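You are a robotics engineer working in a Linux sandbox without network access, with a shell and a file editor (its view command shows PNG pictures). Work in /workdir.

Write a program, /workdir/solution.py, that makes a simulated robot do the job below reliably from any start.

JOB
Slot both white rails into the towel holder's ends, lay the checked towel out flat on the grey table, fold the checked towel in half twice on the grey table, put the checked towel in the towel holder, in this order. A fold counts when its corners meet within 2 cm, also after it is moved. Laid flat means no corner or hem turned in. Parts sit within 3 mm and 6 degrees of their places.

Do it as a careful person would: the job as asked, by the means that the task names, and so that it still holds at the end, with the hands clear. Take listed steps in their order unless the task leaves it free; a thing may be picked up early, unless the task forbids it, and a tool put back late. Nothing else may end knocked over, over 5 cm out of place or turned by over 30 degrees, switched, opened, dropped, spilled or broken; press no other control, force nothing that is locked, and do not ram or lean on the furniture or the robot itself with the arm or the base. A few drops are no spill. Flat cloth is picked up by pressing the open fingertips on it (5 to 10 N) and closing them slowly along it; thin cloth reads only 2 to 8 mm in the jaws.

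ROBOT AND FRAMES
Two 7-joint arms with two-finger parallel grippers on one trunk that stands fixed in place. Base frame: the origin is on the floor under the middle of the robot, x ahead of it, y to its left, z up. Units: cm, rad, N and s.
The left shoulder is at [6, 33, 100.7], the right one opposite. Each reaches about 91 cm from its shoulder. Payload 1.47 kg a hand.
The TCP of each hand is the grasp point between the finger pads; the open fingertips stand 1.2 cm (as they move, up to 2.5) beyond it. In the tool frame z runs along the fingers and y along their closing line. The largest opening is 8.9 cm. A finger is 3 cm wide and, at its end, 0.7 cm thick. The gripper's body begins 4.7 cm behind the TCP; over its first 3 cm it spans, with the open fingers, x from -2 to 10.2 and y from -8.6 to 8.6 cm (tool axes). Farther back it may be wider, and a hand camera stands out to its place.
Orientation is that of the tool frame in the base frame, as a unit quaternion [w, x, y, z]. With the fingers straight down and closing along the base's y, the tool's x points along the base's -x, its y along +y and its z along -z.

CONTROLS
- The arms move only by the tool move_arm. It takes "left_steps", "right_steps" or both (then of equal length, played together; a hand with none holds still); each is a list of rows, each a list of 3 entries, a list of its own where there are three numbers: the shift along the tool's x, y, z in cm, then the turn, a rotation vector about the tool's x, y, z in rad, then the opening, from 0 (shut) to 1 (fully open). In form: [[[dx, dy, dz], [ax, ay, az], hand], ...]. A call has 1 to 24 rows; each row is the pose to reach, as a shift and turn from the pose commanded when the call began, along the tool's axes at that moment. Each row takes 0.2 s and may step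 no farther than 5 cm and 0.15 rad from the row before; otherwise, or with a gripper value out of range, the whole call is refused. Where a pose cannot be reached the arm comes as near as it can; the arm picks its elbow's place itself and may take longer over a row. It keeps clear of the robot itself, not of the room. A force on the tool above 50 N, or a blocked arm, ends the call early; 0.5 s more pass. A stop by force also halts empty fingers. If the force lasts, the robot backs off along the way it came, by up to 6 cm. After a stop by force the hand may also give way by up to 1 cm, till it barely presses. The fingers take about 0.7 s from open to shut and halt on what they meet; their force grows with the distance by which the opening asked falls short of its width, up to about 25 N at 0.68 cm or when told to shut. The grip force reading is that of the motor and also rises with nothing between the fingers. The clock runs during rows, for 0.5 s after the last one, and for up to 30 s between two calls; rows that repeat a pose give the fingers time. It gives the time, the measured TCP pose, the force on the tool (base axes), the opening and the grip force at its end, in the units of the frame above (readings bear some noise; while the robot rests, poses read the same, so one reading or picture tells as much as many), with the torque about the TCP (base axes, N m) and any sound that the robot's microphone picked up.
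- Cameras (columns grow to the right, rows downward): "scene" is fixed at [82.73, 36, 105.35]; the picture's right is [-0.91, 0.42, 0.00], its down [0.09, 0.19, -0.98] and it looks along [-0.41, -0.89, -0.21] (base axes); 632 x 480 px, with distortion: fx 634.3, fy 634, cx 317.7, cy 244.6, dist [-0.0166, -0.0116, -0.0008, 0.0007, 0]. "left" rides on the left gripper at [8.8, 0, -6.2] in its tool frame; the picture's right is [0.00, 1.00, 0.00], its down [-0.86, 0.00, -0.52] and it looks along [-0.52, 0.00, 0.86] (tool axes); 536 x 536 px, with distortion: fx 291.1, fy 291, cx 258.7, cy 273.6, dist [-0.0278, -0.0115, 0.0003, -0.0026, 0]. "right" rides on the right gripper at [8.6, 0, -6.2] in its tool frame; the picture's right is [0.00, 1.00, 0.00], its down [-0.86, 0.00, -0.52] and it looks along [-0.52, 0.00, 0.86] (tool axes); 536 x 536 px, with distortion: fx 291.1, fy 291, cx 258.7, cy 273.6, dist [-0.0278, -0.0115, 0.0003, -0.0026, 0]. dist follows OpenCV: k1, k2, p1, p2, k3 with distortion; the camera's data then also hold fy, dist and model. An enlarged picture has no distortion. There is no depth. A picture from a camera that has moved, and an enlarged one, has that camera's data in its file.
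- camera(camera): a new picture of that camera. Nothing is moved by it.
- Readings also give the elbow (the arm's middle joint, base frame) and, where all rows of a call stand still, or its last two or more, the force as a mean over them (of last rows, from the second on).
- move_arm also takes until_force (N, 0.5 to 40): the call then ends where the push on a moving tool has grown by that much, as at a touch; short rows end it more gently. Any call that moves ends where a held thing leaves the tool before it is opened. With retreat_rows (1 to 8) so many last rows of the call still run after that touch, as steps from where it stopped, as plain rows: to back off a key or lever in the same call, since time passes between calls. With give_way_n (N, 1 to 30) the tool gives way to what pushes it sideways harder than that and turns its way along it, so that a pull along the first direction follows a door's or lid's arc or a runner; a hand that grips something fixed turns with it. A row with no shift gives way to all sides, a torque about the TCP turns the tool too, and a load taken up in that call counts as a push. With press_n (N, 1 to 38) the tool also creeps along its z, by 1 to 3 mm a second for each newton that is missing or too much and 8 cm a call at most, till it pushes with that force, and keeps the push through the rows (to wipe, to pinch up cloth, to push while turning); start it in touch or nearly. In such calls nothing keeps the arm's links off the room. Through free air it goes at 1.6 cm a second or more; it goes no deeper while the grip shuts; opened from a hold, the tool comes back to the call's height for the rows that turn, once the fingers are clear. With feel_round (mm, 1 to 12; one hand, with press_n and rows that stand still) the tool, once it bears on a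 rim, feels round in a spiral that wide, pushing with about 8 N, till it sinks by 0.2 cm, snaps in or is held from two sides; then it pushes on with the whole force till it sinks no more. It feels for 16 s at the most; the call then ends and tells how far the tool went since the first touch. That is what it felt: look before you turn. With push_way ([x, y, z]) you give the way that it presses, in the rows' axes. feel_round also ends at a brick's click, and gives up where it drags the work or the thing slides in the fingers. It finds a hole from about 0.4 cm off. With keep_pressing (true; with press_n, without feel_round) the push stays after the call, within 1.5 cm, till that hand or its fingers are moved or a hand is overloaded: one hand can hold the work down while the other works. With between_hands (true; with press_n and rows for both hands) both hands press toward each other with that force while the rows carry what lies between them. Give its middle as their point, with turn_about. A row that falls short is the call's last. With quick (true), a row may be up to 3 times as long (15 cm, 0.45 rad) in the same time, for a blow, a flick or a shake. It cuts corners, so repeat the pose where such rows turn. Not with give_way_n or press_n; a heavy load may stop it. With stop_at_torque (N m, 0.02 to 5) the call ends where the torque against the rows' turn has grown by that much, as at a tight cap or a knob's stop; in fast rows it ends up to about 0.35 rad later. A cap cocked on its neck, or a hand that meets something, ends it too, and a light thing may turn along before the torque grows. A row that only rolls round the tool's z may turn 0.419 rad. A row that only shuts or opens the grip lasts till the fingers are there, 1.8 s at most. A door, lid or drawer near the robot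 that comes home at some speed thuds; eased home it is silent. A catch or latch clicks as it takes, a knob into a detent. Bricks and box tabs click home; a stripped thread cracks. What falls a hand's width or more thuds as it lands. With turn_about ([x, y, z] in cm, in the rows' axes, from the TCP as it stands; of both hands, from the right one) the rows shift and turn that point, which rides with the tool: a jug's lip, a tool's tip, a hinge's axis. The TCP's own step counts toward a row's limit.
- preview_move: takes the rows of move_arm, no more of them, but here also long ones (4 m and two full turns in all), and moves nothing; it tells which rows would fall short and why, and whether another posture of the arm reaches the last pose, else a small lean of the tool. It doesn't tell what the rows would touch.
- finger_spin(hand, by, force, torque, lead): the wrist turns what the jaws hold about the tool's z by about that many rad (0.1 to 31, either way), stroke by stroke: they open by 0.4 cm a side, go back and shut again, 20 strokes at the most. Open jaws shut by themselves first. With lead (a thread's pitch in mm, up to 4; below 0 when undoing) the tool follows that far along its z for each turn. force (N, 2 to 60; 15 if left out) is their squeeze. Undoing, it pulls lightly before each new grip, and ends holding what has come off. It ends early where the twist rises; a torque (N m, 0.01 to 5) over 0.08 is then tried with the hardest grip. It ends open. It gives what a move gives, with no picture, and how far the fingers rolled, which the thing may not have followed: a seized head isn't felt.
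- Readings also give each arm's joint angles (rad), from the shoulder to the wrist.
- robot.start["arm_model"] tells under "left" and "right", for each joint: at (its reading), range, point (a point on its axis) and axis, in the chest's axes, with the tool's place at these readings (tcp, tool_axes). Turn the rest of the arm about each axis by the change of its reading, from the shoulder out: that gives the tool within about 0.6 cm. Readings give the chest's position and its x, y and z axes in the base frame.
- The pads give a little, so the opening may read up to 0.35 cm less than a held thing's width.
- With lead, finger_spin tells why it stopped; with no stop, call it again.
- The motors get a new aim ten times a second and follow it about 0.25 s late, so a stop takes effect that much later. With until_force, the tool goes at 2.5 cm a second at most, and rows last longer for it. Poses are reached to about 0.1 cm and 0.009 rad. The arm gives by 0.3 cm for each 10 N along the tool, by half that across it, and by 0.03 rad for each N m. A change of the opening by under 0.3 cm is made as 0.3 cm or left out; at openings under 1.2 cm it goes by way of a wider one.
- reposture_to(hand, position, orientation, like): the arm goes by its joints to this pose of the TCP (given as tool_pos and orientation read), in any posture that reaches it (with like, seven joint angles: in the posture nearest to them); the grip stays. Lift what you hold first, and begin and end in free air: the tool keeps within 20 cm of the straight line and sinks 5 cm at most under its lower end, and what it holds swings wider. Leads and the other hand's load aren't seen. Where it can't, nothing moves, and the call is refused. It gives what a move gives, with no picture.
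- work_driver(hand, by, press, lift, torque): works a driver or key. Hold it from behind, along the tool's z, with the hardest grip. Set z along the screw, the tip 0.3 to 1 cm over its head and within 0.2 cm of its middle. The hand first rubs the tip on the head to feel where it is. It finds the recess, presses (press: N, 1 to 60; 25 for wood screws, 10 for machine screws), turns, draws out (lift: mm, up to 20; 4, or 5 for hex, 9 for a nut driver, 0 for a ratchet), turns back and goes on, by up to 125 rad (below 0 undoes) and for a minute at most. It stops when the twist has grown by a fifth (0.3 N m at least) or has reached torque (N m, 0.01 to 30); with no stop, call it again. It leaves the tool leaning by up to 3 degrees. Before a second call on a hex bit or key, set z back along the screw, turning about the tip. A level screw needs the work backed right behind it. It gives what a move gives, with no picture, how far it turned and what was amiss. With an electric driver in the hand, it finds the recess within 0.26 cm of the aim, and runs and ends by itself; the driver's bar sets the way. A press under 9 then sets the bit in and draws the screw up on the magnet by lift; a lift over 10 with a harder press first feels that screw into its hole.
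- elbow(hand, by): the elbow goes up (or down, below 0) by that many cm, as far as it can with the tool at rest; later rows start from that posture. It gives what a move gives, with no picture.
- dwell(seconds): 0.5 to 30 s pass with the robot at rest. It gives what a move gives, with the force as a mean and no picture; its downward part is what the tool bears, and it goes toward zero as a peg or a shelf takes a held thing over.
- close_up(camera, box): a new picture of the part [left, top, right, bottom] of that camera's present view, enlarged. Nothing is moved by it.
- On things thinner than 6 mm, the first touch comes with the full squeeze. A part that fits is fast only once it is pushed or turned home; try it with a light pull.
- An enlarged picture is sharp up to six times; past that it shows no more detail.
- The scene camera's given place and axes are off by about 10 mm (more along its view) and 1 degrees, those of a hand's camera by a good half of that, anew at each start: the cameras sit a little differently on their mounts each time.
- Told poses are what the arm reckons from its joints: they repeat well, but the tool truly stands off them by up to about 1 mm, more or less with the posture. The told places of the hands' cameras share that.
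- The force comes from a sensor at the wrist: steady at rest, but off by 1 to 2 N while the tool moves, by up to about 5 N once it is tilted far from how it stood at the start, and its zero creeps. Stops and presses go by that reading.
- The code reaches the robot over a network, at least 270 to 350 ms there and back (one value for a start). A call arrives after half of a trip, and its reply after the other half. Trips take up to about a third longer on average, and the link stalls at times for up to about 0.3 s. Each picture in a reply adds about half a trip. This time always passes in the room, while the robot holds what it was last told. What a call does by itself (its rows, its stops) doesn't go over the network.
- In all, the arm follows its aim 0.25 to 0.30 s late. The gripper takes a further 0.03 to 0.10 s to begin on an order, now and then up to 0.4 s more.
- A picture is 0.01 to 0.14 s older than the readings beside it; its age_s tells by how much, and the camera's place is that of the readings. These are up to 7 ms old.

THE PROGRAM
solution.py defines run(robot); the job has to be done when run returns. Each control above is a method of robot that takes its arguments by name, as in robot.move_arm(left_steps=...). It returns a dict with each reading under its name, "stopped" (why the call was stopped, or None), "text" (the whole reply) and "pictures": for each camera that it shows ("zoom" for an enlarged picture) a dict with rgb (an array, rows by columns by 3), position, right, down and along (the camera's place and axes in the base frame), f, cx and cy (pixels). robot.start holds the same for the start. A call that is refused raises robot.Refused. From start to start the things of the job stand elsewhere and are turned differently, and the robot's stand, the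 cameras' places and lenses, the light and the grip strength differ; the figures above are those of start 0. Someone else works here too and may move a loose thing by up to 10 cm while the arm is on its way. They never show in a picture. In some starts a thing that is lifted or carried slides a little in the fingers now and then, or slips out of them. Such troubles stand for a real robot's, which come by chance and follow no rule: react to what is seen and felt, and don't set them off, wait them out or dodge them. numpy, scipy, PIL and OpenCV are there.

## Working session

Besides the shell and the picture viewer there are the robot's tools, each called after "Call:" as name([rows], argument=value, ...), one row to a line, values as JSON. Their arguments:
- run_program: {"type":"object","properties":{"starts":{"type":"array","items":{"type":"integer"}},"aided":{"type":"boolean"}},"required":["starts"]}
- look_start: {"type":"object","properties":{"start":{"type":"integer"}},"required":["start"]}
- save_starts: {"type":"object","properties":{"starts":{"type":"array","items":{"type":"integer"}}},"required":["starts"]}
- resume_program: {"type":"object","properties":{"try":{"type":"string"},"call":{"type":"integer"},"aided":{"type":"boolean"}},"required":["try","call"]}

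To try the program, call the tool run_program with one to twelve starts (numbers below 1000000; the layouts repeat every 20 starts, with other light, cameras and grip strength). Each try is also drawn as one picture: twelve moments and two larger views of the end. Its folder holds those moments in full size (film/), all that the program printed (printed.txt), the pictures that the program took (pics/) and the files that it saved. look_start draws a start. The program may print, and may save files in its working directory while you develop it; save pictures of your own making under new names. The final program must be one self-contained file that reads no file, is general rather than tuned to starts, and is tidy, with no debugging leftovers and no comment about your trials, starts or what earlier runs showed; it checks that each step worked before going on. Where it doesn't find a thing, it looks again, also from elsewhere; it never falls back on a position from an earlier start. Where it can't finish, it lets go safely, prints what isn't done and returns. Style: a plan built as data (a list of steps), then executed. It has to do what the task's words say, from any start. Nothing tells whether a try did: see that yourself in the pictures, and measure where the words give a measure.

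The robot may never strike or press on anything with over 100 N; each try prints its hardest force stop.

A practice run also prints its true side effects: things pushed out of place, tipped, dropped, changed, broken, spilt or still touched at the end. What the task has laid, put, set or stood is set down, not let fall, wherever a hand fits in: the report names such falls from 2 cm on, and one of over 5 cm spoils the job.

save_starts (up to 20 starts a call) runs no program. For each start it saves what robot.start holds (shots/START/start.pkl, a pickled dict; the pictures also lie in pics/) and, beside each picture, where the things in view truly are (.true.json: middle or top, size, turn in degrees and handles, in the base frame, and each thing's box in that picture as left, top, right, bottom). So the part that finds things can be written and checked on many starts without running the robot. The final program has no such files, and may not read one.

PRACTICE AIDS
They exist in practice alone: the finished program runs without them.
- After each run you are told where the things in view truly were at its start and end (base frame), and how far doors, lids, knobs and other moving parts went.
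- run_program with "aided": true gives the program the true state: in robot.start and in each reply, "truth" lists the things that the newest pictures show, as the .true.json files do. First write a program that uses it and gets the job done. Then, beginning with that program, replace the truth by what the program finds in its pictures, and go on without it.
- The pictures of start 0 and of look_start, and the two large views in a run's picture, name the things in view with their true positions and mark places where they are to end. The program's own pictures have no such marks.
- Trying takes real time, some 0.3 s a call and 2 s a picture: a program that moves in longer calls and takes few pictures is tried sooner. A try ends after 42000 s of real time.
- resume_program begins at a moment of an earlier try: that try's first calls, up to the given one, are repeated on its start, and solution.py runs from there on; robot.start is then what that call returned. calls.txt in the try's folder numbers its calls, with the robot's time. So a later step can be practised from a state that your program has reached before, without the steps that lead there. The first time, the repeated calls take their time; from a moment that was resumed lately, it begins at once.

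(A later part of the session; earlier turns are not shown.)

```bash
cd /workdir; cat src/70_folds.py src/80_stow.py
```

```text
# ---------------------------------------------------------------- folding the towel

CREASE_GAP, CREASE_INSET = 4.8, 1.8
RIDGE_LIFT = 4.0
TWO_LAYERS_PINCHED, TWO_LAYERS_HUNG = 0.47, 0.33
BRUSH, LOW_LEAN = 11.0, 0.75


@dataclass
class Fold:
    """How a fold is made: the hands pinch the crease at both ends, lift it and lay it down toward the robot.

    turn is the hands' yaw against the way ahead, and landing tells what the place needs where the towel is laid.
    lean is how far the hands lie back as the towel first touches: the less it bends there, the less its layers shift.
    A double towel is laid down in one quick stroke, which gives its layers no time to shift.
    """
    double: bool
    turn: float
    lean: float
    landing: Needs


FIRST_FOLD = Fold(False, PI / 2, 0.6, Needs(
    (0.5, 1.1),
    (("anything", 3.5, (12, 15, 17, 17)), ("low things", 2, (18, 0, 18, 17)), ("tall things", 2, (22, 20, 25, 17))),
    ((SHOULDER["left"], (10, 0), 40, 67), (SHOULDER["right"], (-10, 0), 34, 67), (SHOULDER["right"], (-19, 15), 28, 99),
     (np.zeros(2), (-19, 15), 28, 99), (SHOULDER["left"], (23, 15), 40, 78), (SHOULDER["right"], (23, -15), 40, 78))))
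SECOND_FOLD = Fold(True, 3 * PI / 2, 1.4, Needs(
    (-0.35, 0.1),
    (("anything", 5, (9, 15, 14, 12)), ("low things", 2, (20, 0, 13, 13)), ("tall things", 2, (22, 9, 13, 21))),
    ((SHOULDER["left"], (20, 10), 40, 77), (SHOULDER["right"], (20, -10), 40, 77), (SHOULDER["left"], (-8, 10), 50, 99),
     (SHOULDER["right"], (-8, -10), 45, 99), (np.zeros(2), (-8, 0), 46, 99))))

Outline = collections.namedtuple("Outline", "ground distance length width stray taper")
HALF = Outline(TABLE_Z + 0.4, 36, 34.8, 24.6, 1.6, 1.5)
QUARTER = Outline(TABLE_Z + 0.8, 30, 24.6, 17.7, 1.0, 1.0)
STOWED = Outline(FLOOR_Z + 0.8, 30, 26.0, 18.5, 1.3, 1.5)


class Folder(TowelHands):
    """Folds the flat towel. packet is where it lies after a fold, facing along the crease to the left."""

    def __init__(self, arms, spreader):
        super().__init__(arms)
        self.spreader = spreader
        self.packet = self.crease = self.half = self.flap = None

    def find_crease(self, fold):
        """Finds the line that halves the towel's long sides; gives where the hands are to pinch it, along those sides."""
        corners = self.spreader.cloth.quadrangle()[0]
        ends, sides = (corners[[0, 2]] + corners[[1, 3]]) / 2, corners[[0, 3]] - corners[[1, 2]]
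        self.crease = Spot(ends.mean(0), nearest_turn(angle_of(ends[1] - ends[0]) - PI / 2, 0))
        self.half = np.linalg.norm(ends[1] - ends[0]) / 2 - CREASE_INSET
        self.flap = np.linalg.norm(sides, axis=1).mean() / 2
        self.turns = dict.fromkeys(HANDS, fold.turn + nearest_turn(angle_of(sides.sum(0)) - self.crease.angle, 0))
        log("crease", self.crease.centre, math.degrees(self.crease.angle), "skew", 1000 * (self.turns["left"] - fold.turn))
        self.arms.go(self.pair(self.crease, self.half + 4, 21, gap=CREASE_GAP))
        return {hand: (self.crease.at(0, SIDE[hand] * self.half), self.crease.angle + self.turns[hand]) for hand in HANDS}

    def pinch_single(self):
        self.pinch(self.find_crease(FIRST_FOLD), CREASE_GAP)
        truth('scene')

    def pinch_double(self):
        """Raises a ridge in both layers from the edge where they are joined, and then pinches it at the hems.

        If the lower layer is not caught, the ridge is laid flat again.
        """
        places = self.find_crease(SECOND_FOLD)
        point, yaw = places["right"]
        self.pinch({"right": places["right"]}, CREASE_GAP)
        span = 2 * self.half - 3
        lifted = self.crease.at(0, span - math.sqrt(span**2 - RIDGE_LIFT**2) - self.half)
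        self.move({"right": fingertips_at("right", at_height(lifted, TABLE_Z + 0.3 + RIDGE_LIFT), yaw, 0.0)}, step=1.4)
        if self.arms.width("right") > TWO_LAYERS_HUNG:
            for wider in (0.0, 0.3, 0.6):
                with contextlib.suppress(Missed):
                    self.pinch({"left": places["left"]}, CREASE_GAP + wider, TWO_LAYERS_PINCHED)
                    truth('scene')
                    return
                truth('scene')
        self.move({"right": fingertips_at("right", at_height(point, TABLE_Z + 0.4), yaw, 0.0)}, step=1.4)
        self.unpinch(["right"], CREASE_GAP)
        raise Missed("the jaws do not catch the lower layer")

    def fold_path(self, fold, landing, lean):
        """The legs that carry the hanging towel to a landing, those that brush it down there, and those of a jerk.

        The jerk takes up the slack that friction would leave in the outer layers. Each stage of the last two
        is a way ahead of where the crease is to lie, a height and a lean.
        """
        crease, drop, low = self.crease, self.flap - 1.2, min(lean, LOW_LEAN)
        end = landing.moved(-drop / 2)
        start = end.moved(drop + BRUSH + 3)
        carry = [self.pair(Spot(crease.centre + share * (start.centre - crease.centre), crease.angle + share * (start.angle - crease.angle)),
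                           self.half, drop + 4) for share in np.linspace(0, 1, 5)] + [self.pair(start, self.half, drop + 4, lean)]
        brush = [(drop + BRUSH + 2, drop + 1.2, lean)]
        jerk = [(3.5, 2, low), (1.5, 1.2, low), (0.5, 1, low), (0, 0.8, low)]
        if fold.double:
            jerk[:0] = [(drop + 2, drop - 5, lean), (9.5, 4, (lean + low) / 2), (7.5, 1.5, low), (7.5, 1.5, low),
                        (10, 2.3, low), (13, 3, low), (13, 3, low)]
        else:
            brush += [(drop + 2, drop - 3.5, lean), (9, 3.5, (lean + low) / 2), (7.5, 1.5, low), (13, 3, low)]
        return carry, *([self.pair(end.moved(ahead), self.half, height, leant) for ahead, height, leant in part] for part in (brush, jerk))

    def choose_landing(self, fold):
        """The best place for the folded towel that the arms can follow it to, and the lean that they manage there."""
        landings = list(self.spreader.table.spots(*fold.landing))
        for k, less in sorted(itertools.product(range(len(landings)), range(4)), key=lambda way: way[0] + 5 * way[1]):
            way = landings[k], fold.lean * (1 - 0.15 * less)
            if self.arms.can_go(*itertools.chain(*self.fold_path(fold, *way))):
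                return way
        return landings[0], 0.3

    def fold(self, fold):
        """Lifts the pinched crease and lays the towel down."""
        landing, lean = self.choose_landing(fold)
        log("landing", landing.centre, math.degrees(landing.angle), lean)
        carry, brush, jerk = self.fold_path(fold, landing, lean)
        self.move(carry[0], step=2.5)
        truth('scene')
        if fold.double and min(self.arms.width(hand) for hand in HANDS) < TWO_LAYERS_HUNG:
            raise Slipped("the lower layer has left the jaws")
        self.move(*carry[1:], step=2, rest=3)
        self.move(*brush, step=2)
        log("hover", [self.arms.readings[hand + "_joint angles"] for hand in HANDS], [self.arms.readings[hand + "_elbow"] for hand in HANDS])
        truth('scene')
        self.arms.step_through(jerk, quick=True)
        log("laid", [self.arms.readings[hand + "_joint angles"] for hand in HANDS])
        truth('scene')
        self.leave(heading(landing.angle))
        self.spreader.where, self.packet = landing.centre, Spot(landing.centre, landing.angle + PI / 2)

    def leave(self, ahead):
        """Opens the jaws a little, draws the fingers back off the crease, and takes the hands up and away."""
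        arms = self.arms
        arms.holding.clear()
        arms.go({hand: arms.shifted(hand, 0, 1.5) for hand in HANDS})
        with contextlib.suppress(OutOfReach):
            arms.go({hand: arms.shifted(hand, -4 * arms.axes(hand)[:, 2]) for hand in HANDS}, step=1)
        with contextlib.suppress(OutOfReach):
            arms.go({hand: arms.shifted(hand, at_height(6 * ahead, 16)) for hand in HANDS})
        log("left", [arms.readings[hand + "_joint angles"] for hand in HANDS])
        arms.park()

    def check(self, outline):
        """Sees that the folded towel has no more than the outline that it has when its corners meet."""
        cloth = self.spreader.observe(outline.distance, outline.ground)
        corners, stray = cloth.quadrangle()
        self.packet = Spot(corners.mean(0), nearest_turn(angle_of((corners[[0, 3]] - corners[[1, 2]]).sum(0)), self.packet.angle))
        dump("packet", self.packet)
        sides, (length, width) = side_lengths(corners), cloth.chart.box_round(cloth.mask)[2:]
        log("folded", sides, stray, (length, width), corners.ravel())
        truth()
        if stray > outline.stray or length > outline.length or width > outline.width or abs(sides[1] - sides[3]) > outline.taper:
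            raise Trouble("the towel's corners do not meet")
        if outline is not STOWED and self.spreader.table.room(corners, "low things").min() < 0:
            raise Trouble("the folded towel does not lie on the bare table")


# ---------------------------------------------------------------- putting the folded towel in the holder

PACKET_LENGTH, PACKET_WIDTH, PACKET_THICKNESS = TOWEL_LENGTH / 2, TOWEL_WIDTH / 2, 0.3
SLIDE_PRESS, SLIDE_LEAD, GATE_GAP = 4.0, 3.5, 4.2
SCOOP_DEPTH, SCOOP_OUTSIDE, FOUR_LAYERS = 4.4, 1.5, 0.36
TOW_HEIGHT, TOW_LEAN, TOW_LENGTH = 9.0, -0.15, 12.0
TAIL_HOME, TAIL_RADIUS = 7.6, 8.0


def packet_border(spot):
    return spot.border(PACKET_LENGTH / 2, PACKET_LENGTH / 2, PACKET_WIDTH / 2, PACKET_WIDTH / 2)


def handier_turn(spots):
    """How far the right wrist must twist to close the jaws along each of these spots, and its yaw against them."""
    return min((max(abs(nearest_turn(spot.angle + turn - easy_yaw("right", spot.centre), 0, 2 * PI)) for spot in spots), turn)
               for turn in (PI / 2, -PI / 2))


@dataclass
class Route:
    """How the folded towel is towed to its home: it comes in askew by bend, and its tail follows an arc."""
    home: Spot
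    bend: float

    def tail(self, share):
        """Where the part that trails on the ground is, with this share of the bend still to go."""
        bend = share * self.bend
        return Spot(self.home.at(TAIL_HOME + TAIL_RADIUS * abs(math.sin(bend)), math.copysign(TAIL_RADIUS * (1 - math.cos(bend)), bend)),
                    self.home.angle + bend)

    def gate(self):
        """Where the towel lies before the holder when the tow begins."""
        entry = self.tail(1)
        rim = max(entry.locate(corner)[0] for corner in rectangle(self.home.centre, self.home.angle, *HOLDER_SIZE[:2]))
        return entry.moved(rim + GATE_GAP + PACKET_LENGTH / 2)

    def tow(self):
        """The hand's places on the way, each with a height and a lean."""
        end = self.home.moved(SCOOP_DEPTH - PACKET_LENGTH / 2)
        return ([(self.tail(1).moved(-3), TOW_HEIGHT, TOW_LEAN)] +
                [(self.tail(share).moved(share - 1 - TOW_LENGTH), TOW_HEIGHT - 2 + 2 * share, TOW_LEAN) for share in np.linspace(1, 0, 6)] +
                [(end.moved(0.3), 3.0, 0.0), (end.moved(-0.2), 1.5, 0.0)])


class Stower(TowelHands):
    """Tows the folded towel into the holder. Its loose end never hangs, so that its layers stay as they are.

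    Its spots face from the towel's closed edge, where all layers are joined, to that loose end.
    """

    def __init__(self, arms, folder, work):
        super().__init__(arms)
        self.folder, self.spreader, self.work = folder, folder.spreader, work
        self.route = None

    def confirm_holder(self):
        self.work.confirm()
        self.spreader.follow(self.work.holder)

    def slide_path(self, gate):
        start = self.folder.packet
        swing = nearest_turn(gate.angle - start.angle, 0, 2 * PI)
        return [Spot(start.centre + share * (gate.centre - start.centre), start.angle + share * swing) for share in np.linspace(0, 1, 7)]

    def route_cost(self, route):
        table, gate = self.spreader.table, route.gate()
        path, edge = self.slide_path(gate), gate.moved(SCOOP_DEPTH / 2 - PACKET_LENGTH / 2)
        spans = [math.dist(point, SHOULDER["right"][:2]) for point in (gate.at(-SLIDE_LEAD), edge.centre)]
        twist = max(handier_turn(path)[0], handier_turn([edge] + [spot for spot, _, _ in route.tow()])[0])
        crowded = max(max(1 - table.room(packet_border(spot), "low things").min(),
                          -table.room(spot.moved(-SLIDE_LEAD).border(9, 9, 11, 11), "tall things").min(), 0) for spot in path[1:])
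        return (3 * route.bend**2 + excess(np.array(spans), 25, UPRIGHT_REACH - 1).max()**2 / 2 + 20 * max(twist - 2.2, 0) + 5 * crowded +
                max(1 - table.room(packet_border(gate)).min(), 0)**2 / 4)

    def slide(self, gate):
        """Presses the open fingertips on the towel, and slides it over the table to the gate."""
        arms, path = self.arms, self.slide_path(gate)
        turn = handier_turn(path)[1]

        def over(spot, z):
            return {"right": fingertips_at("right", at_height(spot.at(-SLIDE_LEAD), z), spot.angle + turn, FULL_GAP)}

        arms.go(over(path[0], HOVER_Z), rest=1)
        self.descend(over(path[0], TABLE_Z + 1.0))
        arms.step_through([over(path[0], TABLE_Z + 0.6)] * 4, press_n=SLIDE_PRESS)
        arms.go(*[over(spot, arms.fingertips("right")[2]) for spot in path[1:]], step=1.5, press_n=SLIDE_PRESS)
        log("slid", arms.fingertips("right"), arms.force("right"), arms.here("right").lean)
        self.raise_hands(["right"])
        self.spreader.where, self.folder.packet = gate.centre, gate

    def line_up(self):
        """Chooses the route into the holder, and slides the towel till it is seen to lie at its gate."""
        holder = self.work.holder
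        self.route = min((Route(Spot(holder.centre[:2], holder.angle + half_turns * PI), bend)
                          for half_turns in (0, 1) for bend in np.linspace(-1.5, 1.5, 61)), key=self.route_cost)
        gate = self.route.gate()
        log("route", self.route.home.centre, math.degrees(self.route.home.angle), self.route.bend, gate.centre, self.route_cost(self.route))
        for _ in range(4):
            packet = self.folder.packet
            log("at gate?", gate.locate(packet.centre), nearest_turn(packet.angle - gate.angle, 0, 2 * PI))
            if math.dist(packet.centre, gate.centre) < 1.2 and math.cos(packet.angle - gate.angle) > 0.995:
                return
            self.slide(gate)
            self.folder.check(QUARTER)
        raise Trouble("the folded towel does not follow the hand")

    def scoop(self):
        """Gathers all layers at the closed edge into the right hand: one finger pins them, the other comes from outside."""
        arms, wide, edge = self.arms, SCOOP_DEPTH + SCOOP_OUTSIDE, self.folder.packet.moved(-PACKET_LENGTH / 2)
        self.turns["right"] = turn = handier_turn([edge] + [spot for spot, _, _ in self.route.tow()])[1]

        def pose(gap, z):
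            """The hand tilts so that the outer finger is on the table while the inner one is on the cloth."""
            thickness = np.interp(gap, [2, wide - 1.5], [PACKET_THICKNESS + 0.15, PACKET_THICKNESS])
            return {"right": fingertips_at("right", at_height(edge.at(SCOOP_DEPTH - gap / 2), z), edge.angle + turn, gap,
                                           math.asin(thickness / (gap + FINGER_THICKNESS)) * heading(edge.angle))}

        arms.go(pose(wide, HOVER_Z), rest=1)
        self.descend(pose(wide, TABLE_Z + 0.4))
        arms.step_through([pose(gap, TABLE_Z) for gap in [wide] * 4 + [*np.linspace(wide, 1.3, 13)[1:]]], press_n=PRESS)
        log("scooping", arms.fingertips("right"), arms.width("right"), arms.force("right"), arms.here("right").lean)
        self.work_jaws(["right"], [0.0], press_n=PRESS)
        log("scoop", arms.fingertips("right"), arms.width("right"))
        truth('scene')
        if arms.width("right") < FOUR_LAYERS:
            self.let_go(edge.moved(SCOOP_DEPTH), 0.5)
            raise Missed("the jaws did not catch all layers of the folded towel")
        arms.holding.add("right")

    def towing(self, spot, height, lean=0.0, gap=0.0):
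        return {"right": fingertips_at("right", at_height(spot.centre, TABLE_Z + height), spot.angle + self.turns["right"], gap,
                                       lean * heading(spot.angle))}

    def let_go(self, spot, height):
        """Opens the jaws with the inner finger standing still, so that the gathered edge unrolls."""
        self.arms.holding.clear()
        self.arms.step_through([self.towing(spot.moved(-gap / 2), height, gap=gap) for gap in [*np.linspace(1.3, 4.8, 6), 4.8, 4.8]])
        self.raise_hands(["right"])

    def tow(self):
        grip, path = self.folder.packet.moved(SCOOP_DEPTH - PACKET_LENGTH / 2), self.route.tow()
        self.move(self.towing(grip.moved(-0.3), 3), self.towing(grip.moved(-3), TOW_HEIGHT, TOW_LEAN), step=1.5, rest=1)
        truth('scene')
        self.move(*[self.towing(*place) for place in path[:2]], step=1.5)
        truth('scene')
        self.move(*[self.towing(*place) for place in path[2:]], step=1.4, rest=1)
        log("stow force", self.arms.force("right"))
        truth('scene')
        self.let_go(*path[-1][:2])
        self.spreader.where, self.folder.packet = self.route.home.centre, self.route.home

    def check(self):
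        """Sees that the towel lies inside the holder, still folded."""
        self.folder.check(STOWED)
        log("in holder", self.route.home.locate(self.folder.packet.centre), self.folder.packet.angle - self.route.home.angle)
        corners = at_height(self.spreader.cloth.quadrangle()[0], FLOOR_Z)
        if (abs(self.work.holder.to_local(corners)[:, :2]) > [SLOT_OFFSET, HOLDER_SIZE[1] / 2]).any():
            raise Trouble("the towel is not wholly inside the holder")
```

```bash
cd /workdir; cat src/50_cloth.py; cat dev/h9.py dev/log.py
```

```text
# ---------------------------------------------------------------- seeing the towel and the free table

TOWEL_LENGTH, TOWEL_WIDTH = 47.2, 33.2
CLOTH_Z = TABLE_Z + 0.2
OUTLINE_STEP = 0.15
TRUE_CORNER = 1.5


def is_yellow(tones):
    return (tones[..., 1] > 0.38) & (tones[..., 1] > 1.9 * tones[..., 0])


def fit_line(points):
    """A point on the line through the points, its direction from the first to the last, and their scatter."""
    middle = points.mean(0)
    _, spread, ways = np.linalg.svd(points - middle, full_matrices=False)
    return middle, ways[0] * math.copysign(1.0, ways[0] @ (points[-1] - points[0])), spread[1] / math.sqrt(len(points))


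def crossing(one, other):
    """Where two lines, each a point and a direction, meet."""
    return one[0] + one[1] * ((other[0] - one[0]) @ left_of(other[1])) / (one[1] @ left_of(other[1]) + 1e-9)


def side_lengths(corners):
    return np.linalg.norm(corners - np.roll(corners, -1, 0), axis=1)


@dataclass
class Corner:
    """A pointed place of the towel's outline; its edges lead anticlockwise and clockwise from the tip.

    The lower the flaw, the more it looks like a true corner that lies flat.
    """
    tip: np.ndarray
    edges: np.ndarray
    flaw: float

    @property
    def inward(self):
        return unit(self.edges.sum(0))


class Cloth:
    """The towel as one picture shows it, taken to lie at height z."""

    def __init__(self, view, near, z=CLOTH_Z):
        self.chart = chart = Chart(near, 42, 0.14)
        self.tones, seen = chart.draw(view, z)
        self.yellow = is_yellow(self.tones) & seen
        warmth = ndimage.gaussian_filter(self.tones[..., 0] + self.tones[..., 1], 0.7)
        striped = (warmth > 0.13) & (self.tones[..., 0] < 0.18) & chart.grown(self.yellow, 1.2) & seen
        mask = (striped | self.yellow) & (warmth > cv2.dilate(warmth, chart.disc(0.3)) / 2)
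        patches = chart.patches(chart.tidy(mask, 0.55, 0.15), 25)
        if not patches:
            raise Trouble("the towel is not in sight")
        self.mask = ndimage.binary_fill_holes(patches[0])
        self.area = self.mask.sum() * chart.cell**2
        self.centre = chart.points[self.mask].mean(0)
        self.unseen = chart.grown(~seen, 0.8)
        self.whole = not (self.mask & self.unseen).any()
        self.outline = self._trace()

    def _trace(self):
        """Evenly spaced points round the towel, anticlockwise."""
        contour = max(cv2.findContours(self.mask.astype(np.uint8), cv2.RETR_EXTERNAL, cv2.CHAIN_APPROX_NONE)[0], key=len)
        points = ndimage.gaussian_filter1d(self.chart.place(contour[:, 0]), 1.2, axis=0, mode="wrap")
        if cv2.contourArea(points.astype(np.float32), oriented=True) < 0:
            points = points[::-1]
        run = np.concatenate([[0], np.cumsum(np.linalg.norm(np.diff(points, axis=0), axis=1))])
        return np.stack([np.interp(np.arange(0, run[-1], OUTLINE_STEP), run, column) for column in points.T], axis=1)

    def at(self, layer, points):
        column, row = np.moveaxis(np.clip(self.chart.pixel(points).round().astype(int), 0, self.chart.size - 1), -1, 0)
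        return layer[row, column]

    def corners(self):
        """The pointed places of the outline, the most corner-like first."""
        span = round(2.5 / OUTLINE_STEP)
        before, after = self.outline - np.roll(self.outline, span, 0), np.roll(self.outline, -span, 0) - self.outline
        turns = np.arctan2(before[:, 0] * after[:, 1] - before[:, 1] * after[:, 0], (before * after).sum(1))
        peaks = np.flatnonzero((turns > 0.7) & (turns == ndimage.maximum_filter1d(turns, 2 * span, mode="wrap")))
        return sorted((self._corner(k) for k in peaks if not self.at(self.unseen, self.outline[k])),
                      key=lambda corner: corner.flaw)

    def _corner(self, index):
        """A true corner is square and sharp, and holds one plain, evenly lit check with a stripe on each side."""
        steps = np.arange(round(0.7 / OUTLINE_STEP), round(5.5 / OUTLINE_STEP))
        lines = [fit_line(self.outline.take(index + side * steps, axis=0, mode="wrap")) for side in (1, -1)]
        edges, tip = np.array([line[1] for line in lines]), self.outline[index]
        bluntness = np.linalg.norm(crossing(*lines) - tip)
        if bluntness < 1.2:
            tip = crossing(*lines)
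        grid = tip + np.moveaxis(np.meshgrid(*[np.arange(1.2, 6.7, 0.2)] * 2, indexing="ij"), 0, -1) @ edges
        yellow, light = self.at(self.yellow, grid), self.at(self.tones[..., 2], grid)
        flaws = [abs(edges[0] @ edges[1]) / 0.4, max(line[2] for line in lines) / 0.3, bluntness / 1.5,
                 (1 - yellow[:12, :12].mean()) / 0.2, light[:12, :12].std() / 0.15,
                 yellow[12:, :12].mean(1).min(), yellow[:12, 12:].mean(0).min()]
        return Corner(tip, edges, float(np.linalg.norm(flaws)))

    def tip_toward(self, way):
        """The most corner-like place at the end of the towel that reaches farthest this way."""
        tip = self.outline[np.argmax(self.outline @ way)]
        for corner in self.corners():
            if (tip - corner.tip) @ way < (6 if corner.flaw < TRUE_CORNER else 1.5):
                return corner
        around = self.chart.points[self.mask]
        inward = angle_of(around[np.linalg.norm(around - tip, axis=1) < 6].mean(0) - tip)
        return Corner(tip, np.array([heading(inward - PI / 4), heading(inward + PI / 4)]), 3.0)

    def side_line(self, start, way, length):
        """The line that fits the outline beside a stretch from start along way, and how far the outline covers that."""
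        offsets = self.outline - start
        along = offsets @ way
        near = np.flatnonzero((along > 1) & (along < length) & (abs(offsets @ left_of(way)) < 0.7 + 0.12 * along))
        if len(near) < 10:
            return (start, way, math.inf), 0.0
        return fit_line(self.outline[near[np.argsort(along[near])]]), len(near) * OUTLINE_STEP

    def hem_toward(self, way):
        """The middle of a hem that lies open this way, facing outward, or None. One of its corners may be turned in."""
        for corner, side in itertools.product(self.corners(), (1, -1)):
            along = corner.edges[0 if side > 0 else 1]
            if corner.flaw > TRUE_CORNER or side * left_of(along) @ way > -0.75:
                continue
            (point, along, scatter), covered = self.side_line(corner.tip, along, TOWEL_WIDTH - 6)
            outward = -side * left_of(along)
            start = point + along * ((corner.tip - point) @ along)
            band = self.outline[abs((self.outline - start) @ outward + 4) < 4] - start
            width = (band @ along).max()
            log("hem?", corner.tip, corner.flaw, scatter, covered, width)
            if scatter < 0.45 and covered > TOWEL_WIDTH - 12 and -2.6 < width - TOWEL_WIDTH < 1.5:
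                return Spot(start + along * TOWEL_WIDTH / 2, angle_of(outward))
        return None

    def gap_to(self, point):
        return np.linalg.norm(self.outline - point, axis=1).min()

    def quadrangle(self):
        """The corners of the four-sided figure that fits the outline, anticlockwise from the start of a long side.

        Also gives how far the outline strays from that figure.
        """
        corners = rectangle(*self.chart.box_round(self.mask))
        for _ in range(3):
            lines = []
            for start, end in zip(corners, np.roll(corners, -1, 0)):
                along = (self.outline - start) @ unit(end - start)
                aside = abs((self.outline - start) @ left_of(unit(end - start)))
                near = (along > 1.5) & (along < np.linalg.norm(end - start) - 1.5) & (aside < 4)
                if near.sum() < 10:
                    return corners, math.inf
                lines.append(fit_line(self.outline[near]))
            corners = np.array([crossing(lines[k - 1], lines[k]) for k in range(4)])
        border = np.concatenate([np.linspace(start, end, 40) for start, end in zip(corners, np.roll(corners, -1, 0))])
        gaps = np.linalg.norm(border[:, None] - self.outline, axis=2)
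        return corners, max(gaps.min(1).max(), gaps.min(0).max() - 0.3)


@dataclass
class Spot:
    """A place on the table with a direction that counts as ahead."""
    centre: np.ndarray
    angle: float

    def at(self, ahead, left=0.0):
        return self.centre + ahead * heading(self.angle) + left * left_of(heading(self.angle))

    def moved(self, ahead, left=0.0):
        return Spot(self.at(ahead, left), self.angle)

    def locate(self, point):
        """How far ahead and to the left a point lies."""
        offset = np.asarray(point)[:2] - self.centre
        return offset @ heading(self.angle), offset @ left_of(heading(self.angle))

    def border(self, behind, ahead, right, left):
        corners = [self.at(-behind, -right), self.at(ahead, -right), self.at(ahead, left), self.at(-behind, left)]
        return np.concatenate([np.linspace(corners[k - 1], corners[k], 24) for k in range(4)])


class Table:
    """Where the table top is free, as far as it has been seen."""

    def __init__(self, views, near, holder):
        self.chart = chart = Chart(near, 52, 0.5)
        seen_at_all, taken = np.zeros((2, chart.size, chart.size), bool)
        edges = []
        for view in views:
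            tones, seen = chart.draw(view)
            towel = chart.grown(chart.tidy(is_yellow(tones) & seen, 1.0, 0.5), 2.0)
            taken |= seen & ~towel & (np.linalg.norm(tones[..., :2], axis=-1) > 0.17)
            seen_at_all |= seen
            edges += self._edges(tones, seen & ~towel, near)
        if not edges:
            raise Trouble("the table's edge is not in sight")
        self.edge = max(edges)
        taken = chart.tidy(taken, 1.0, 1.0) | ~seen_at_all
        box = chart.fill(rectangle(holder.centre, holder.angle, *HOLDER_SIZE[:2]))
        brink = chart.points[..., 0] < self.edge
        tall = taken & seen_at_all & ~chart.grown(box, 6) & ~chart.grown(brink, 2)
        self._to = {"anything": self._distances(taken | box | brink), "low things": self._distances(tall | box),
                    "tall things": self._distances(tall)}

    def _edges(self, tones, seen, near):
        """The x of every long, sharp step between the robot and the given place; the last is the table's edge."""
        steps = np.linalg.norm(tones[3:] - tones[:-3], axis=-1)
        steps = ndimage.maximum_filter1d(steps, 3, axis=0)
        usable = seen[3:] & seen[:-3] & (abs(self.chart.points[3:, :, 1] - near[1]) < 22)
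        return [x for x, row, use in zip(self.chart.points[:, 0, 0], steps, usable)
                if x < near[0] - 10 and use.sum() > 50 and np.percentile(row[use], 35) > 0.12]

    def _distances(self, taken):
        return self.chart.cell * (ndimage.distance_transform_edt(~taken) - ndimage.distance_transform_edt(taken))

    def room(self, points, to="anything"):
        """How far the points are from things on the table; "anything" takes in the table's edge."""
        column, row = np.moveaxis(np.clip(self.chart.pixel(points).round().astype(int), 0, self.chart.size - 1), -1, 0)
        return self._to[to][row, column]

    def spots(self, turns, zones, spans):
        """Places for a piece of work, the best first, each well apart from the ones before.

        turns is the range of their direction, against the mean direction of the two arms. Each zone names what
        to keep clear of, by how much, and how far the work extends behind, ahead, to the right and to the left.
        Each span names a point of the robot, a point ahead and to the left of the spot, and a range of distances.
        """
        centres = self.chart.points[::2, ::2].reshape(-1, 2)
        centres = centres[self.room(centres) > 8]
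        natural = np.mean([np.arctan2(*(centres - SHOULDER[hand][:2]).T[::-1]) for hand in HANDS], axis=0)
        angles, costs = np.radians(np.arange(-60, 61, 4)), []
        for angle in angles:
            spot = Spot(np.zeros(2), angle)
            cost = 150 * excess(angle - natural, *turns)**2 + 3 * (angle - natural - np.mean(turns))**2
            for to, wanted, extent in zones:
                cost += 40 * np.maximum(1 - self.room(centres[:, None] + spot.border(*extent), to).min(1) / wanted, 0)**2
            for anchor, point, least, most in spans:
                cost += excess(np.linalg.norm(centres + spot.at(*point) - anchor[:2], axis=1), least, most)**2 / 6
            costs.append(cost)
        costs = np.array(costs)
        for _ in range(12):
            k, j = np.unravel_index(costs.argmin(), costs.shape)
            log("spot", centres[j], math.degrees(angles[k]), float(costs[k, j]), [float(self.room(Spot(centres[j], angles[k]).border(*extent), to).min()) for to, _, extent in zones], np.array([np.linalg.norm(Spot(centres[j], angles[k]).at(*point) - anchor[:2]) for anchor, point, _, _ in spans]).round())
            yield Spot(centres[j], angles[k])
            costs[np.hypot(30 * (angles[:, None] - angles[k]), np.linalg.norm(centres - centres[j], axis=1)) < 4] = np.inf


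_begin = begin
def begin(step):
    if _ARMS[0].readings['t'] > CAP and ('a corner' in step.name or 'rail' in step.name or 'flat' in step.name): raise SystemError('time')
    _begin(step)
CAP = 620
def run(robot):
    arms = Arms(robot)
    try: print([s.name for s in execute(make_plan(arms), arms)])
    except SystemError: print('time cap')


import pickle
LOG = open('log.txt', 'w')
np.set_printoptions(precision=2, suppress=True, linewidth=250, legacy='1.25')
def _r(a): return round(a, 2) if isinstance(a, float) else [_r(b) for b in a] if isinstance(a, (list, tuple)) else a
def log(*a):
    if a and a[0] is not None: print(*map(_r, a), file=LOG, flush=True)
_N = [0]
_KINDS = (View, Body, Spot, Table, Chart, Corner)
def _plain(o):
    if isinstance(o, (list, tuple)): return [_plain(b) for b in o]
    if isinstance(o, _KINDS): return dict({k: _plain(v) for k, v in o.__dict__.items()}, _class=type(o).__name__)
    return o
def _unplain(o):
    if isinstance(o, list): return [_unplain(b) for b in o]
    if isinstance(o, dict) and '_class' in o:
        x = object.__new__(globals()[o['_class']]); x.__dict__.update({k: _unplain(v) for k, v in o.items() if k != '_class'}); return x
    return o
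def dump(name, o):
    _N[0] += 1; pickle.dump(_plain(o), open(f'dump_{_N[0]:02d}_{name}.pkl', 'wb'))
_ARMS = []
_STATE = ['mount', 'holder', 'held', 'filled', 'table', 'lane', 'where', 'tail', 'strung_out', 'trail', 'landing', 'packet', 'crease', 'half', 'flap', 'turns', 'way']
def keep(*things): _ARMS[:] = things
def begin(step):
    t = _ARMS[0].readings['t']
    log('STEP', step.name, t)
    pickle.dump([{k: _plain(v) for k, v in x.__dict__.items() if k in _STATE} for x in _ARMS[1:]], open(f'state_{t:06.1f}.pkl', 'wb'))
def restore(state):
    for x, d in zip(_ARMS[1:], state): x.__dict__.update({k: _unplain(v) for k, v in d.items()})
def truth(cam='right'):
    r = _ARMS[0].call('camera', camera=cam) if cam == 'scene' else _ARMS[0].readings
    t = [t for t in r.get('truth', []) if t['name'] == 'checked towel']
    if t:
        C = np.array(t[0]['own_corners'])
        log('   TRUTH', (C - [*C.mean(0)[:2], 74]).round(1).tolist(), C.mean(0)[:2], t[0]['lies_open'], t[0]['top_z'], 'pairs', np.array([np.linalg.norm(C[i] - C[j]) for i, j in ((0, 3), (1, 2), (0, 1), (3, 2), (0, 2), (1, 3))]).round(1))
        return C
_SCENE = []
def peek(point, w=60, tag=''):
    arms = _ARMS[0]
    if not _SCENE: _SCENE.append(View(arms.call('camera', camera='scene')['pictures']['scene'], np.zeros(6)))
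    u, v = _SCENE[0].project(np.asarray(point, float)[None])[0]
    u, v = np.clip(u, w, 631 - w), np.clip(v, w * .75, 479 - w * .75)
    r = arms.call('close_up', camera='scene', box=[int(u - w), int(v - w * .75), int(u + w), int(v + w * .75)])
    log('peek', tag, r.get('t', arms.readings['t']))
```

```bash
cd /workdir; cat dev/c4.py | head -50; python3 dev/c4.py 081 | cut -c1-220 | head -90
```

```text
"""corner offsets in the packet's frame (along: closed edge->hem, across: crease->open side), bottom to top"""
import sys,glob,re,ast,numpy as np
np.set_printoptions(precision=1,suppress=True,linewidth=200)
for d in sorted(sum([glob.glob(f'/workdir/runs/{a}*') for a in sys.argv[1:]],[])):
    L=open(d+'/log.txt').read().splitlines(); step=''
    for i,l in enumerate(L):
        if l.startswith('STEP'): step=l[5:45]
        if l.startswith('pinch') and 'new middle' in step or l.startswith('scoop '): print('    ',d[-3:],l[:6],re.findall(r'\]\)?,? (\d\.\d+)',l)[:1],l[8:14] if l[0]=='p' else '')
        if l.startswith('folded') and i+1<len(L) and 'TRUTH' in L[i+1]:
            nums=[np.array(x.split(),float) for x in re.findall(r'\[([-\d\. ]+)\]',l)]
            q=nums[-1].reshape(4,2); t=L[i+1]
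            C=np.array(ast.literal_eval(t[t.index('[['):t.index(']]')+2])); m=np.array(re.search(r'\]\] \[([^\]]*)\]',t).group(1).split(),float)
            C[:,:2]+=m
            box=re.search(r'\] ([\d.inf]+) \[([\d.]+), ([\d.]+)\]',l).groups()
            if nums[0].max()>30:
                k=np.argmin([np.linalg.norm((q[j]+q[(j+1)%4])/2-m) for j in range(4)]); ac=q[(k+1)%4]-q[k]; ac/=np.linalg.norm(ac); al=np.array([ac[1],-ac[0]])
                P=np.c_[(C[:,:2]-m)@al,(C[:,:2]-m)@ac]
                print(d[-12:],'half: 0-3',P[0]-P[3],'1-2',P[1]-P[2],'z',C[:,2],'x',P[:,1],box); continue
            k=np.argmin(np.linalg.norm(q-m,axis=1)); e=sorted([q[k]-q[(k+1)%4],q[k]-q[k-1]],key=np.linalg.norm); ac,al=[v/np.linalg.norm(v) for v in e]
            o=np.argsort(C[:,2]); P=np.c_[(C[:,:2]-q[k])@al,(C[:,:2]-q[k])@ac]
            D=np.linalg.norm(C[:,None]-C,axis=2).max()
            print(d[-12:],step[:22].ljust(22),'ids',o,'along',P[o,0],'across',P[o,1],'z',C[o,2],'max %.1f'%D,'sides',nums[0],box)
081_start242 half: 0-3 [-0.2 -0.2] 1-2 [ 0.1 -0.1] z [0.4 0.3 0.1 0.3] x [-16.8  16.6  16.7 -16.7] ('0.36', '33.99', '23.84')
     242 pinch  ['0.46'] 'right
081_start242 half: 0-3 [-0.2 -0.2] 1-2 [0.1 0.1] z [0.4 0.3 0.1 0.3] x [-16.6  16.6  16.5 -16.5] ('1.08', '33.18', '24.77')
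081_start243 half: 0-3 [-0.2 -0.8] 1-2 [ 0.1 -0.4] z [0.3 0.2 0.1 0.1] x [-17.1  16.6  17.  -16.4] ('0.45', '33.82', '23.94')
     243 pinch  ['0.59'] 'right
     243 pinch  ['0.59'] 'left'
081_start243 see that the second fo ids [1 2 3 0] along [-0.3 -0.3 -0.9 -0.2] across [-1.2 -0.3  0.  -0.5] z [0.1 0.3 0.5 0.6] max 1.4 sides [23.5 16.5 23.7 17.3] ('0.77', '23.94', '17.36')
081_start243 slide the folded towel ids [1 2 3 0] along [-0.4 -0.3 -0.9 -0.2] across [-1.  -0.2  0.1 -0.4] z [0.1 0.3 0.5 0.6] max 1.3 sides [23.7 17.3 23.5 16.5] ('0.8', '24.0', '17.43')
     243 scoop  ['1.36'] 
081_start243 half: 0-3 [ 0.5 -0.5] 1-2 [-1.9  1.9] z [1.3 4.5 5.6 1.1] x [-5.3  6.   4.1 -4.8] ('4.84', '32.52', '19.74')
081_start244 half: 0-3 [-0.  -0.4] 1-2 [-0.1 -0.2] z [0.6 0.3 0.2 0.2] x [-17.   16.7  17.  -16.7] ('0.42', '33.99', '23.86')
     244 pinch  ['0.56'] 'right
     244 pinch  ['0.45'] 'left'
     244 pinch  ['1.29'] 'left'
081_start244 see that the second fo ids [1 2 3 0] along [  0.6 -11.2 -21.3  -0.6] across [-0.6 -2.3  7.7  1.1] z [0.1 0.1 0.1 0.3] max 22.1 sides [25.1 22.  24.9 15.9] ('3.3', '26.6', '23.55')
081_start245 half: 0-3 [-0.1  0.2] 1-2 [ 0.1 -0.2] z [0.8 0.3 0.1 0.1] x [-16.7  16.7  16.8 -16.8] ('0.45', '33.91', '23.84')
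     245 pinch  ['0.33'] 'right
081_start245 half: 0-3 [-0.   0.1] 1-2 [ 0.  -0.2] z [0.8 0.3 0.1 0.1] x [-16.7  16.6  16.8 -16.8] ('0.85', '33.61', '24.43')
     245 pinch  ['0.33'] 'right
081_start247 half: 0-3 [-0.2 -0.5] 1-2 [ 0.4 -0.4] z [0.4 0.8 0.1 0.1] x [-17.   16.5  16.9 -16.5] ('0.73', '33.96', '24.01')
     247 pinch  ['0.53'] 'right
     247 pinch  ['0.71'] 'left'
081_start247 see that the second fo ids [1 2 3 0] along [ 0.2 -0.1 -0.6 -0.3] across [-0.9  0.2  0.1 -0.7] z [0.1 0.1 0.3 1.1] max 1.3 sides [23.5 16.6 23.7 17.3] ('0.63', '24.01', '17.58')
081_start247 slide the folded towel ids [1 2 3 0] along [ 0.2 -0.1 -0.8 -0.4] across [-0.9  0.2  0.1 -0.7] z [0.1 0.1 0.3 1.1] max 1.4 sides [23.7 17.6 23.5 16.2] ('0.96', '24.06', '18.63')
081_start247 see that the second fo ids [1 2 3 0] along [ 0.2 -0.1 -0.8 -0.4] across [-0.9  0.2  0.1 -0.7] z [0.1 0.1 0.3 1.1] max 1.4 sides [23.7 17.6 23.5 16.3] ('0.96', '24.11', '18.62')
081_start250 half: 0-3 [-0.3 -0.8] 1-2 [ 0.4 -0.4] z [0.5 0.2 0.1 0.1] x [-17.1  16.6  17.  -16.4] ('0.62', '34.16', '23.96')
     250 pinch  ['0.44'] 'right
     250 pinch  ['0.8'] 'left'
081_start250 see that the second fo ids [1 2 3 0] along [ 0.1 -0.2 -0.6 -0.6] across [-1.2  0.3  0.3 -0.1] z [0.1 0.1 0.4 0.7] max 1.7 sides [23.4 16.7 23.3 17.1] ('0.33', '23.81', '17.14')
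081_start250 slide the folded towel ids [1 2 3 0] along [ 0.4 -0.1 -0.5 -0.4] across [-1.3  0.2  0.2 -0.1] z [0.1 0.1 0.4 0.7] max 1.8 sides [23.1 17.1 23.4 16.6] ('0.35', '23.91', '17.25')
     250 scoop  ['0.84'] 
081_start250 see that it lies folde ids [2 1 3 0] along [-0.6  0.5 -0.8 -0.8] across [ 0.2 -1.7  0.2 -0.2] z [0.9 1.1 1.2 1.5] max 2.3 sides [22.7 17.1 22.8 17.6] ('0.85', '24.29', '18.24')
```

```bash
cd /workdir; python3 dev/fl.py 081 | cut -c1-200 | head -120; cat dev/ed.py; cat dev/u2.py
```

```text
081_start240 271.2 [34/35 o0.73 z3.0 w33/32] RELAY (0.47,0.21) !Slipped [44/47 o0.92 z3.4 w30/33] => take the towel  361.6
081_start242 274.0 [34/36 o0.73 z2.9 w33/31] RELAY (0.46,0.3) [45/46 o0.96 z1.7 w32/33] BACK [42/44 o0.91 z2.9 w33/33] sm [47/47 o1.0 z0.9 w33/33] => pinch its middl 413.5
081_start242 516.1 [34/29 o0.47 z2.7 w33/33] => take the towel  528.8
081_start243 269.7 [37/38 o0.79 z3.5 w33/32] RELAY (0.25,0.19) [47/45 o0.96 z2.2 w33/33] sm [47/47 o1.0 z0.7 w33/33] => pinch its middl 370.1
081_start244 309.9 [37/38 o0.79 z3.2 w33/30] RELAY (0.31,0.48) [46/45 o0.96 z1.9 w32/33] BACK [43/43 o0.91 z3.1 w33/33] sm [48/48 o1.0 z1.0 w33/33] => pinch its middl 447.1
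081_start245 296.9 [34/33 o0.71 z3.4 w32/34] RELAY (0.22,0.37) [45/41 o0.92 z1.9 w32/34] BACK [41/39 o0.85 z0.8 w33/34] sm [48/47 o1.0 z0.7 w33/34] => pinch its middl 426.6
081_start245 569.4 [34/30 o0.49 z2.2 w33/34] => take the towel  583.3
081_start246 513.0 [34/19 o0.29 z4.9 w10/24] => take the towel  531.9
081_start247 300.3 [33/33 o0.66 z3.1 w33/25] RELAY (0.23,0.0) !Missed( [34/33 o0.65 z3.1 w33/25] RELAY (0.32,0.23) [40/39 o0.82 z2.5 w29/33] BACK [37/37 o0.78 z1.9 w31/32] sm [45/47 o0.98 z1.8 w31/33]
081_start249 271.5 [37/36 o0.77 z2.6 w30/32] RELAY (0.32,0.6) [46/43 o0.91 z1.7 w31/33] sm [47/45 o0.96 z1.6 w31/33] sm [47/45 o0.97 z1.6 w31/33] sm [47/45 o0.96 z1.6 w31/33] => take the towel  439.6
081_start249 579.5 [37/37 o0.64 z4.5 w23/28] => take the towel  597.5
081_start250 285.4 [36/40 o0.79 z3.4 w33/30] RELAY (0.28,0.44) [47/44 o0.96 z1.7 w33/33] BACK [46/47 o0.95 z1.9 w33/33] sm [47/47 o1.0 z0.7 w33/33] => pinch its middl 418.9
081_start253 279.3 [34/33 o0.61 z3.4 w33/31] RELAY (0.39,0.31) [41/42 o0.88 z1.9 w34/33] sm [48/47 o1.0 z0.8 w34/33] => pinch its middl 388.1
import os
os.chdir('/workdir')
def sub(f,a,b,n=1):
    s=open(f).read(); assert a in s,(f,a); open(f,'w').write(s.replace(a,b) if n==0 else s.replace(a,b,n))
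def between(f,a,b,new):
    s=open(f).read(); i=s.index(a); j=s.index(b,i) if b else len(s); open(f,'w').write(s[:i]+new+s[j:])
_make_plan = make_plan
def make_plan(arms):
    plan = [replace(s, tries=min(s.tries, 2)) for s in _make_plan(arms) if 'rail' not in s.name and 'holder again' not in s.name]
    plan = [replace(s, tries=1) if 'fold' in s.name else s for s in plan]
    return plan[:[s.name for s in plan].index('take up the folded towel')]
```

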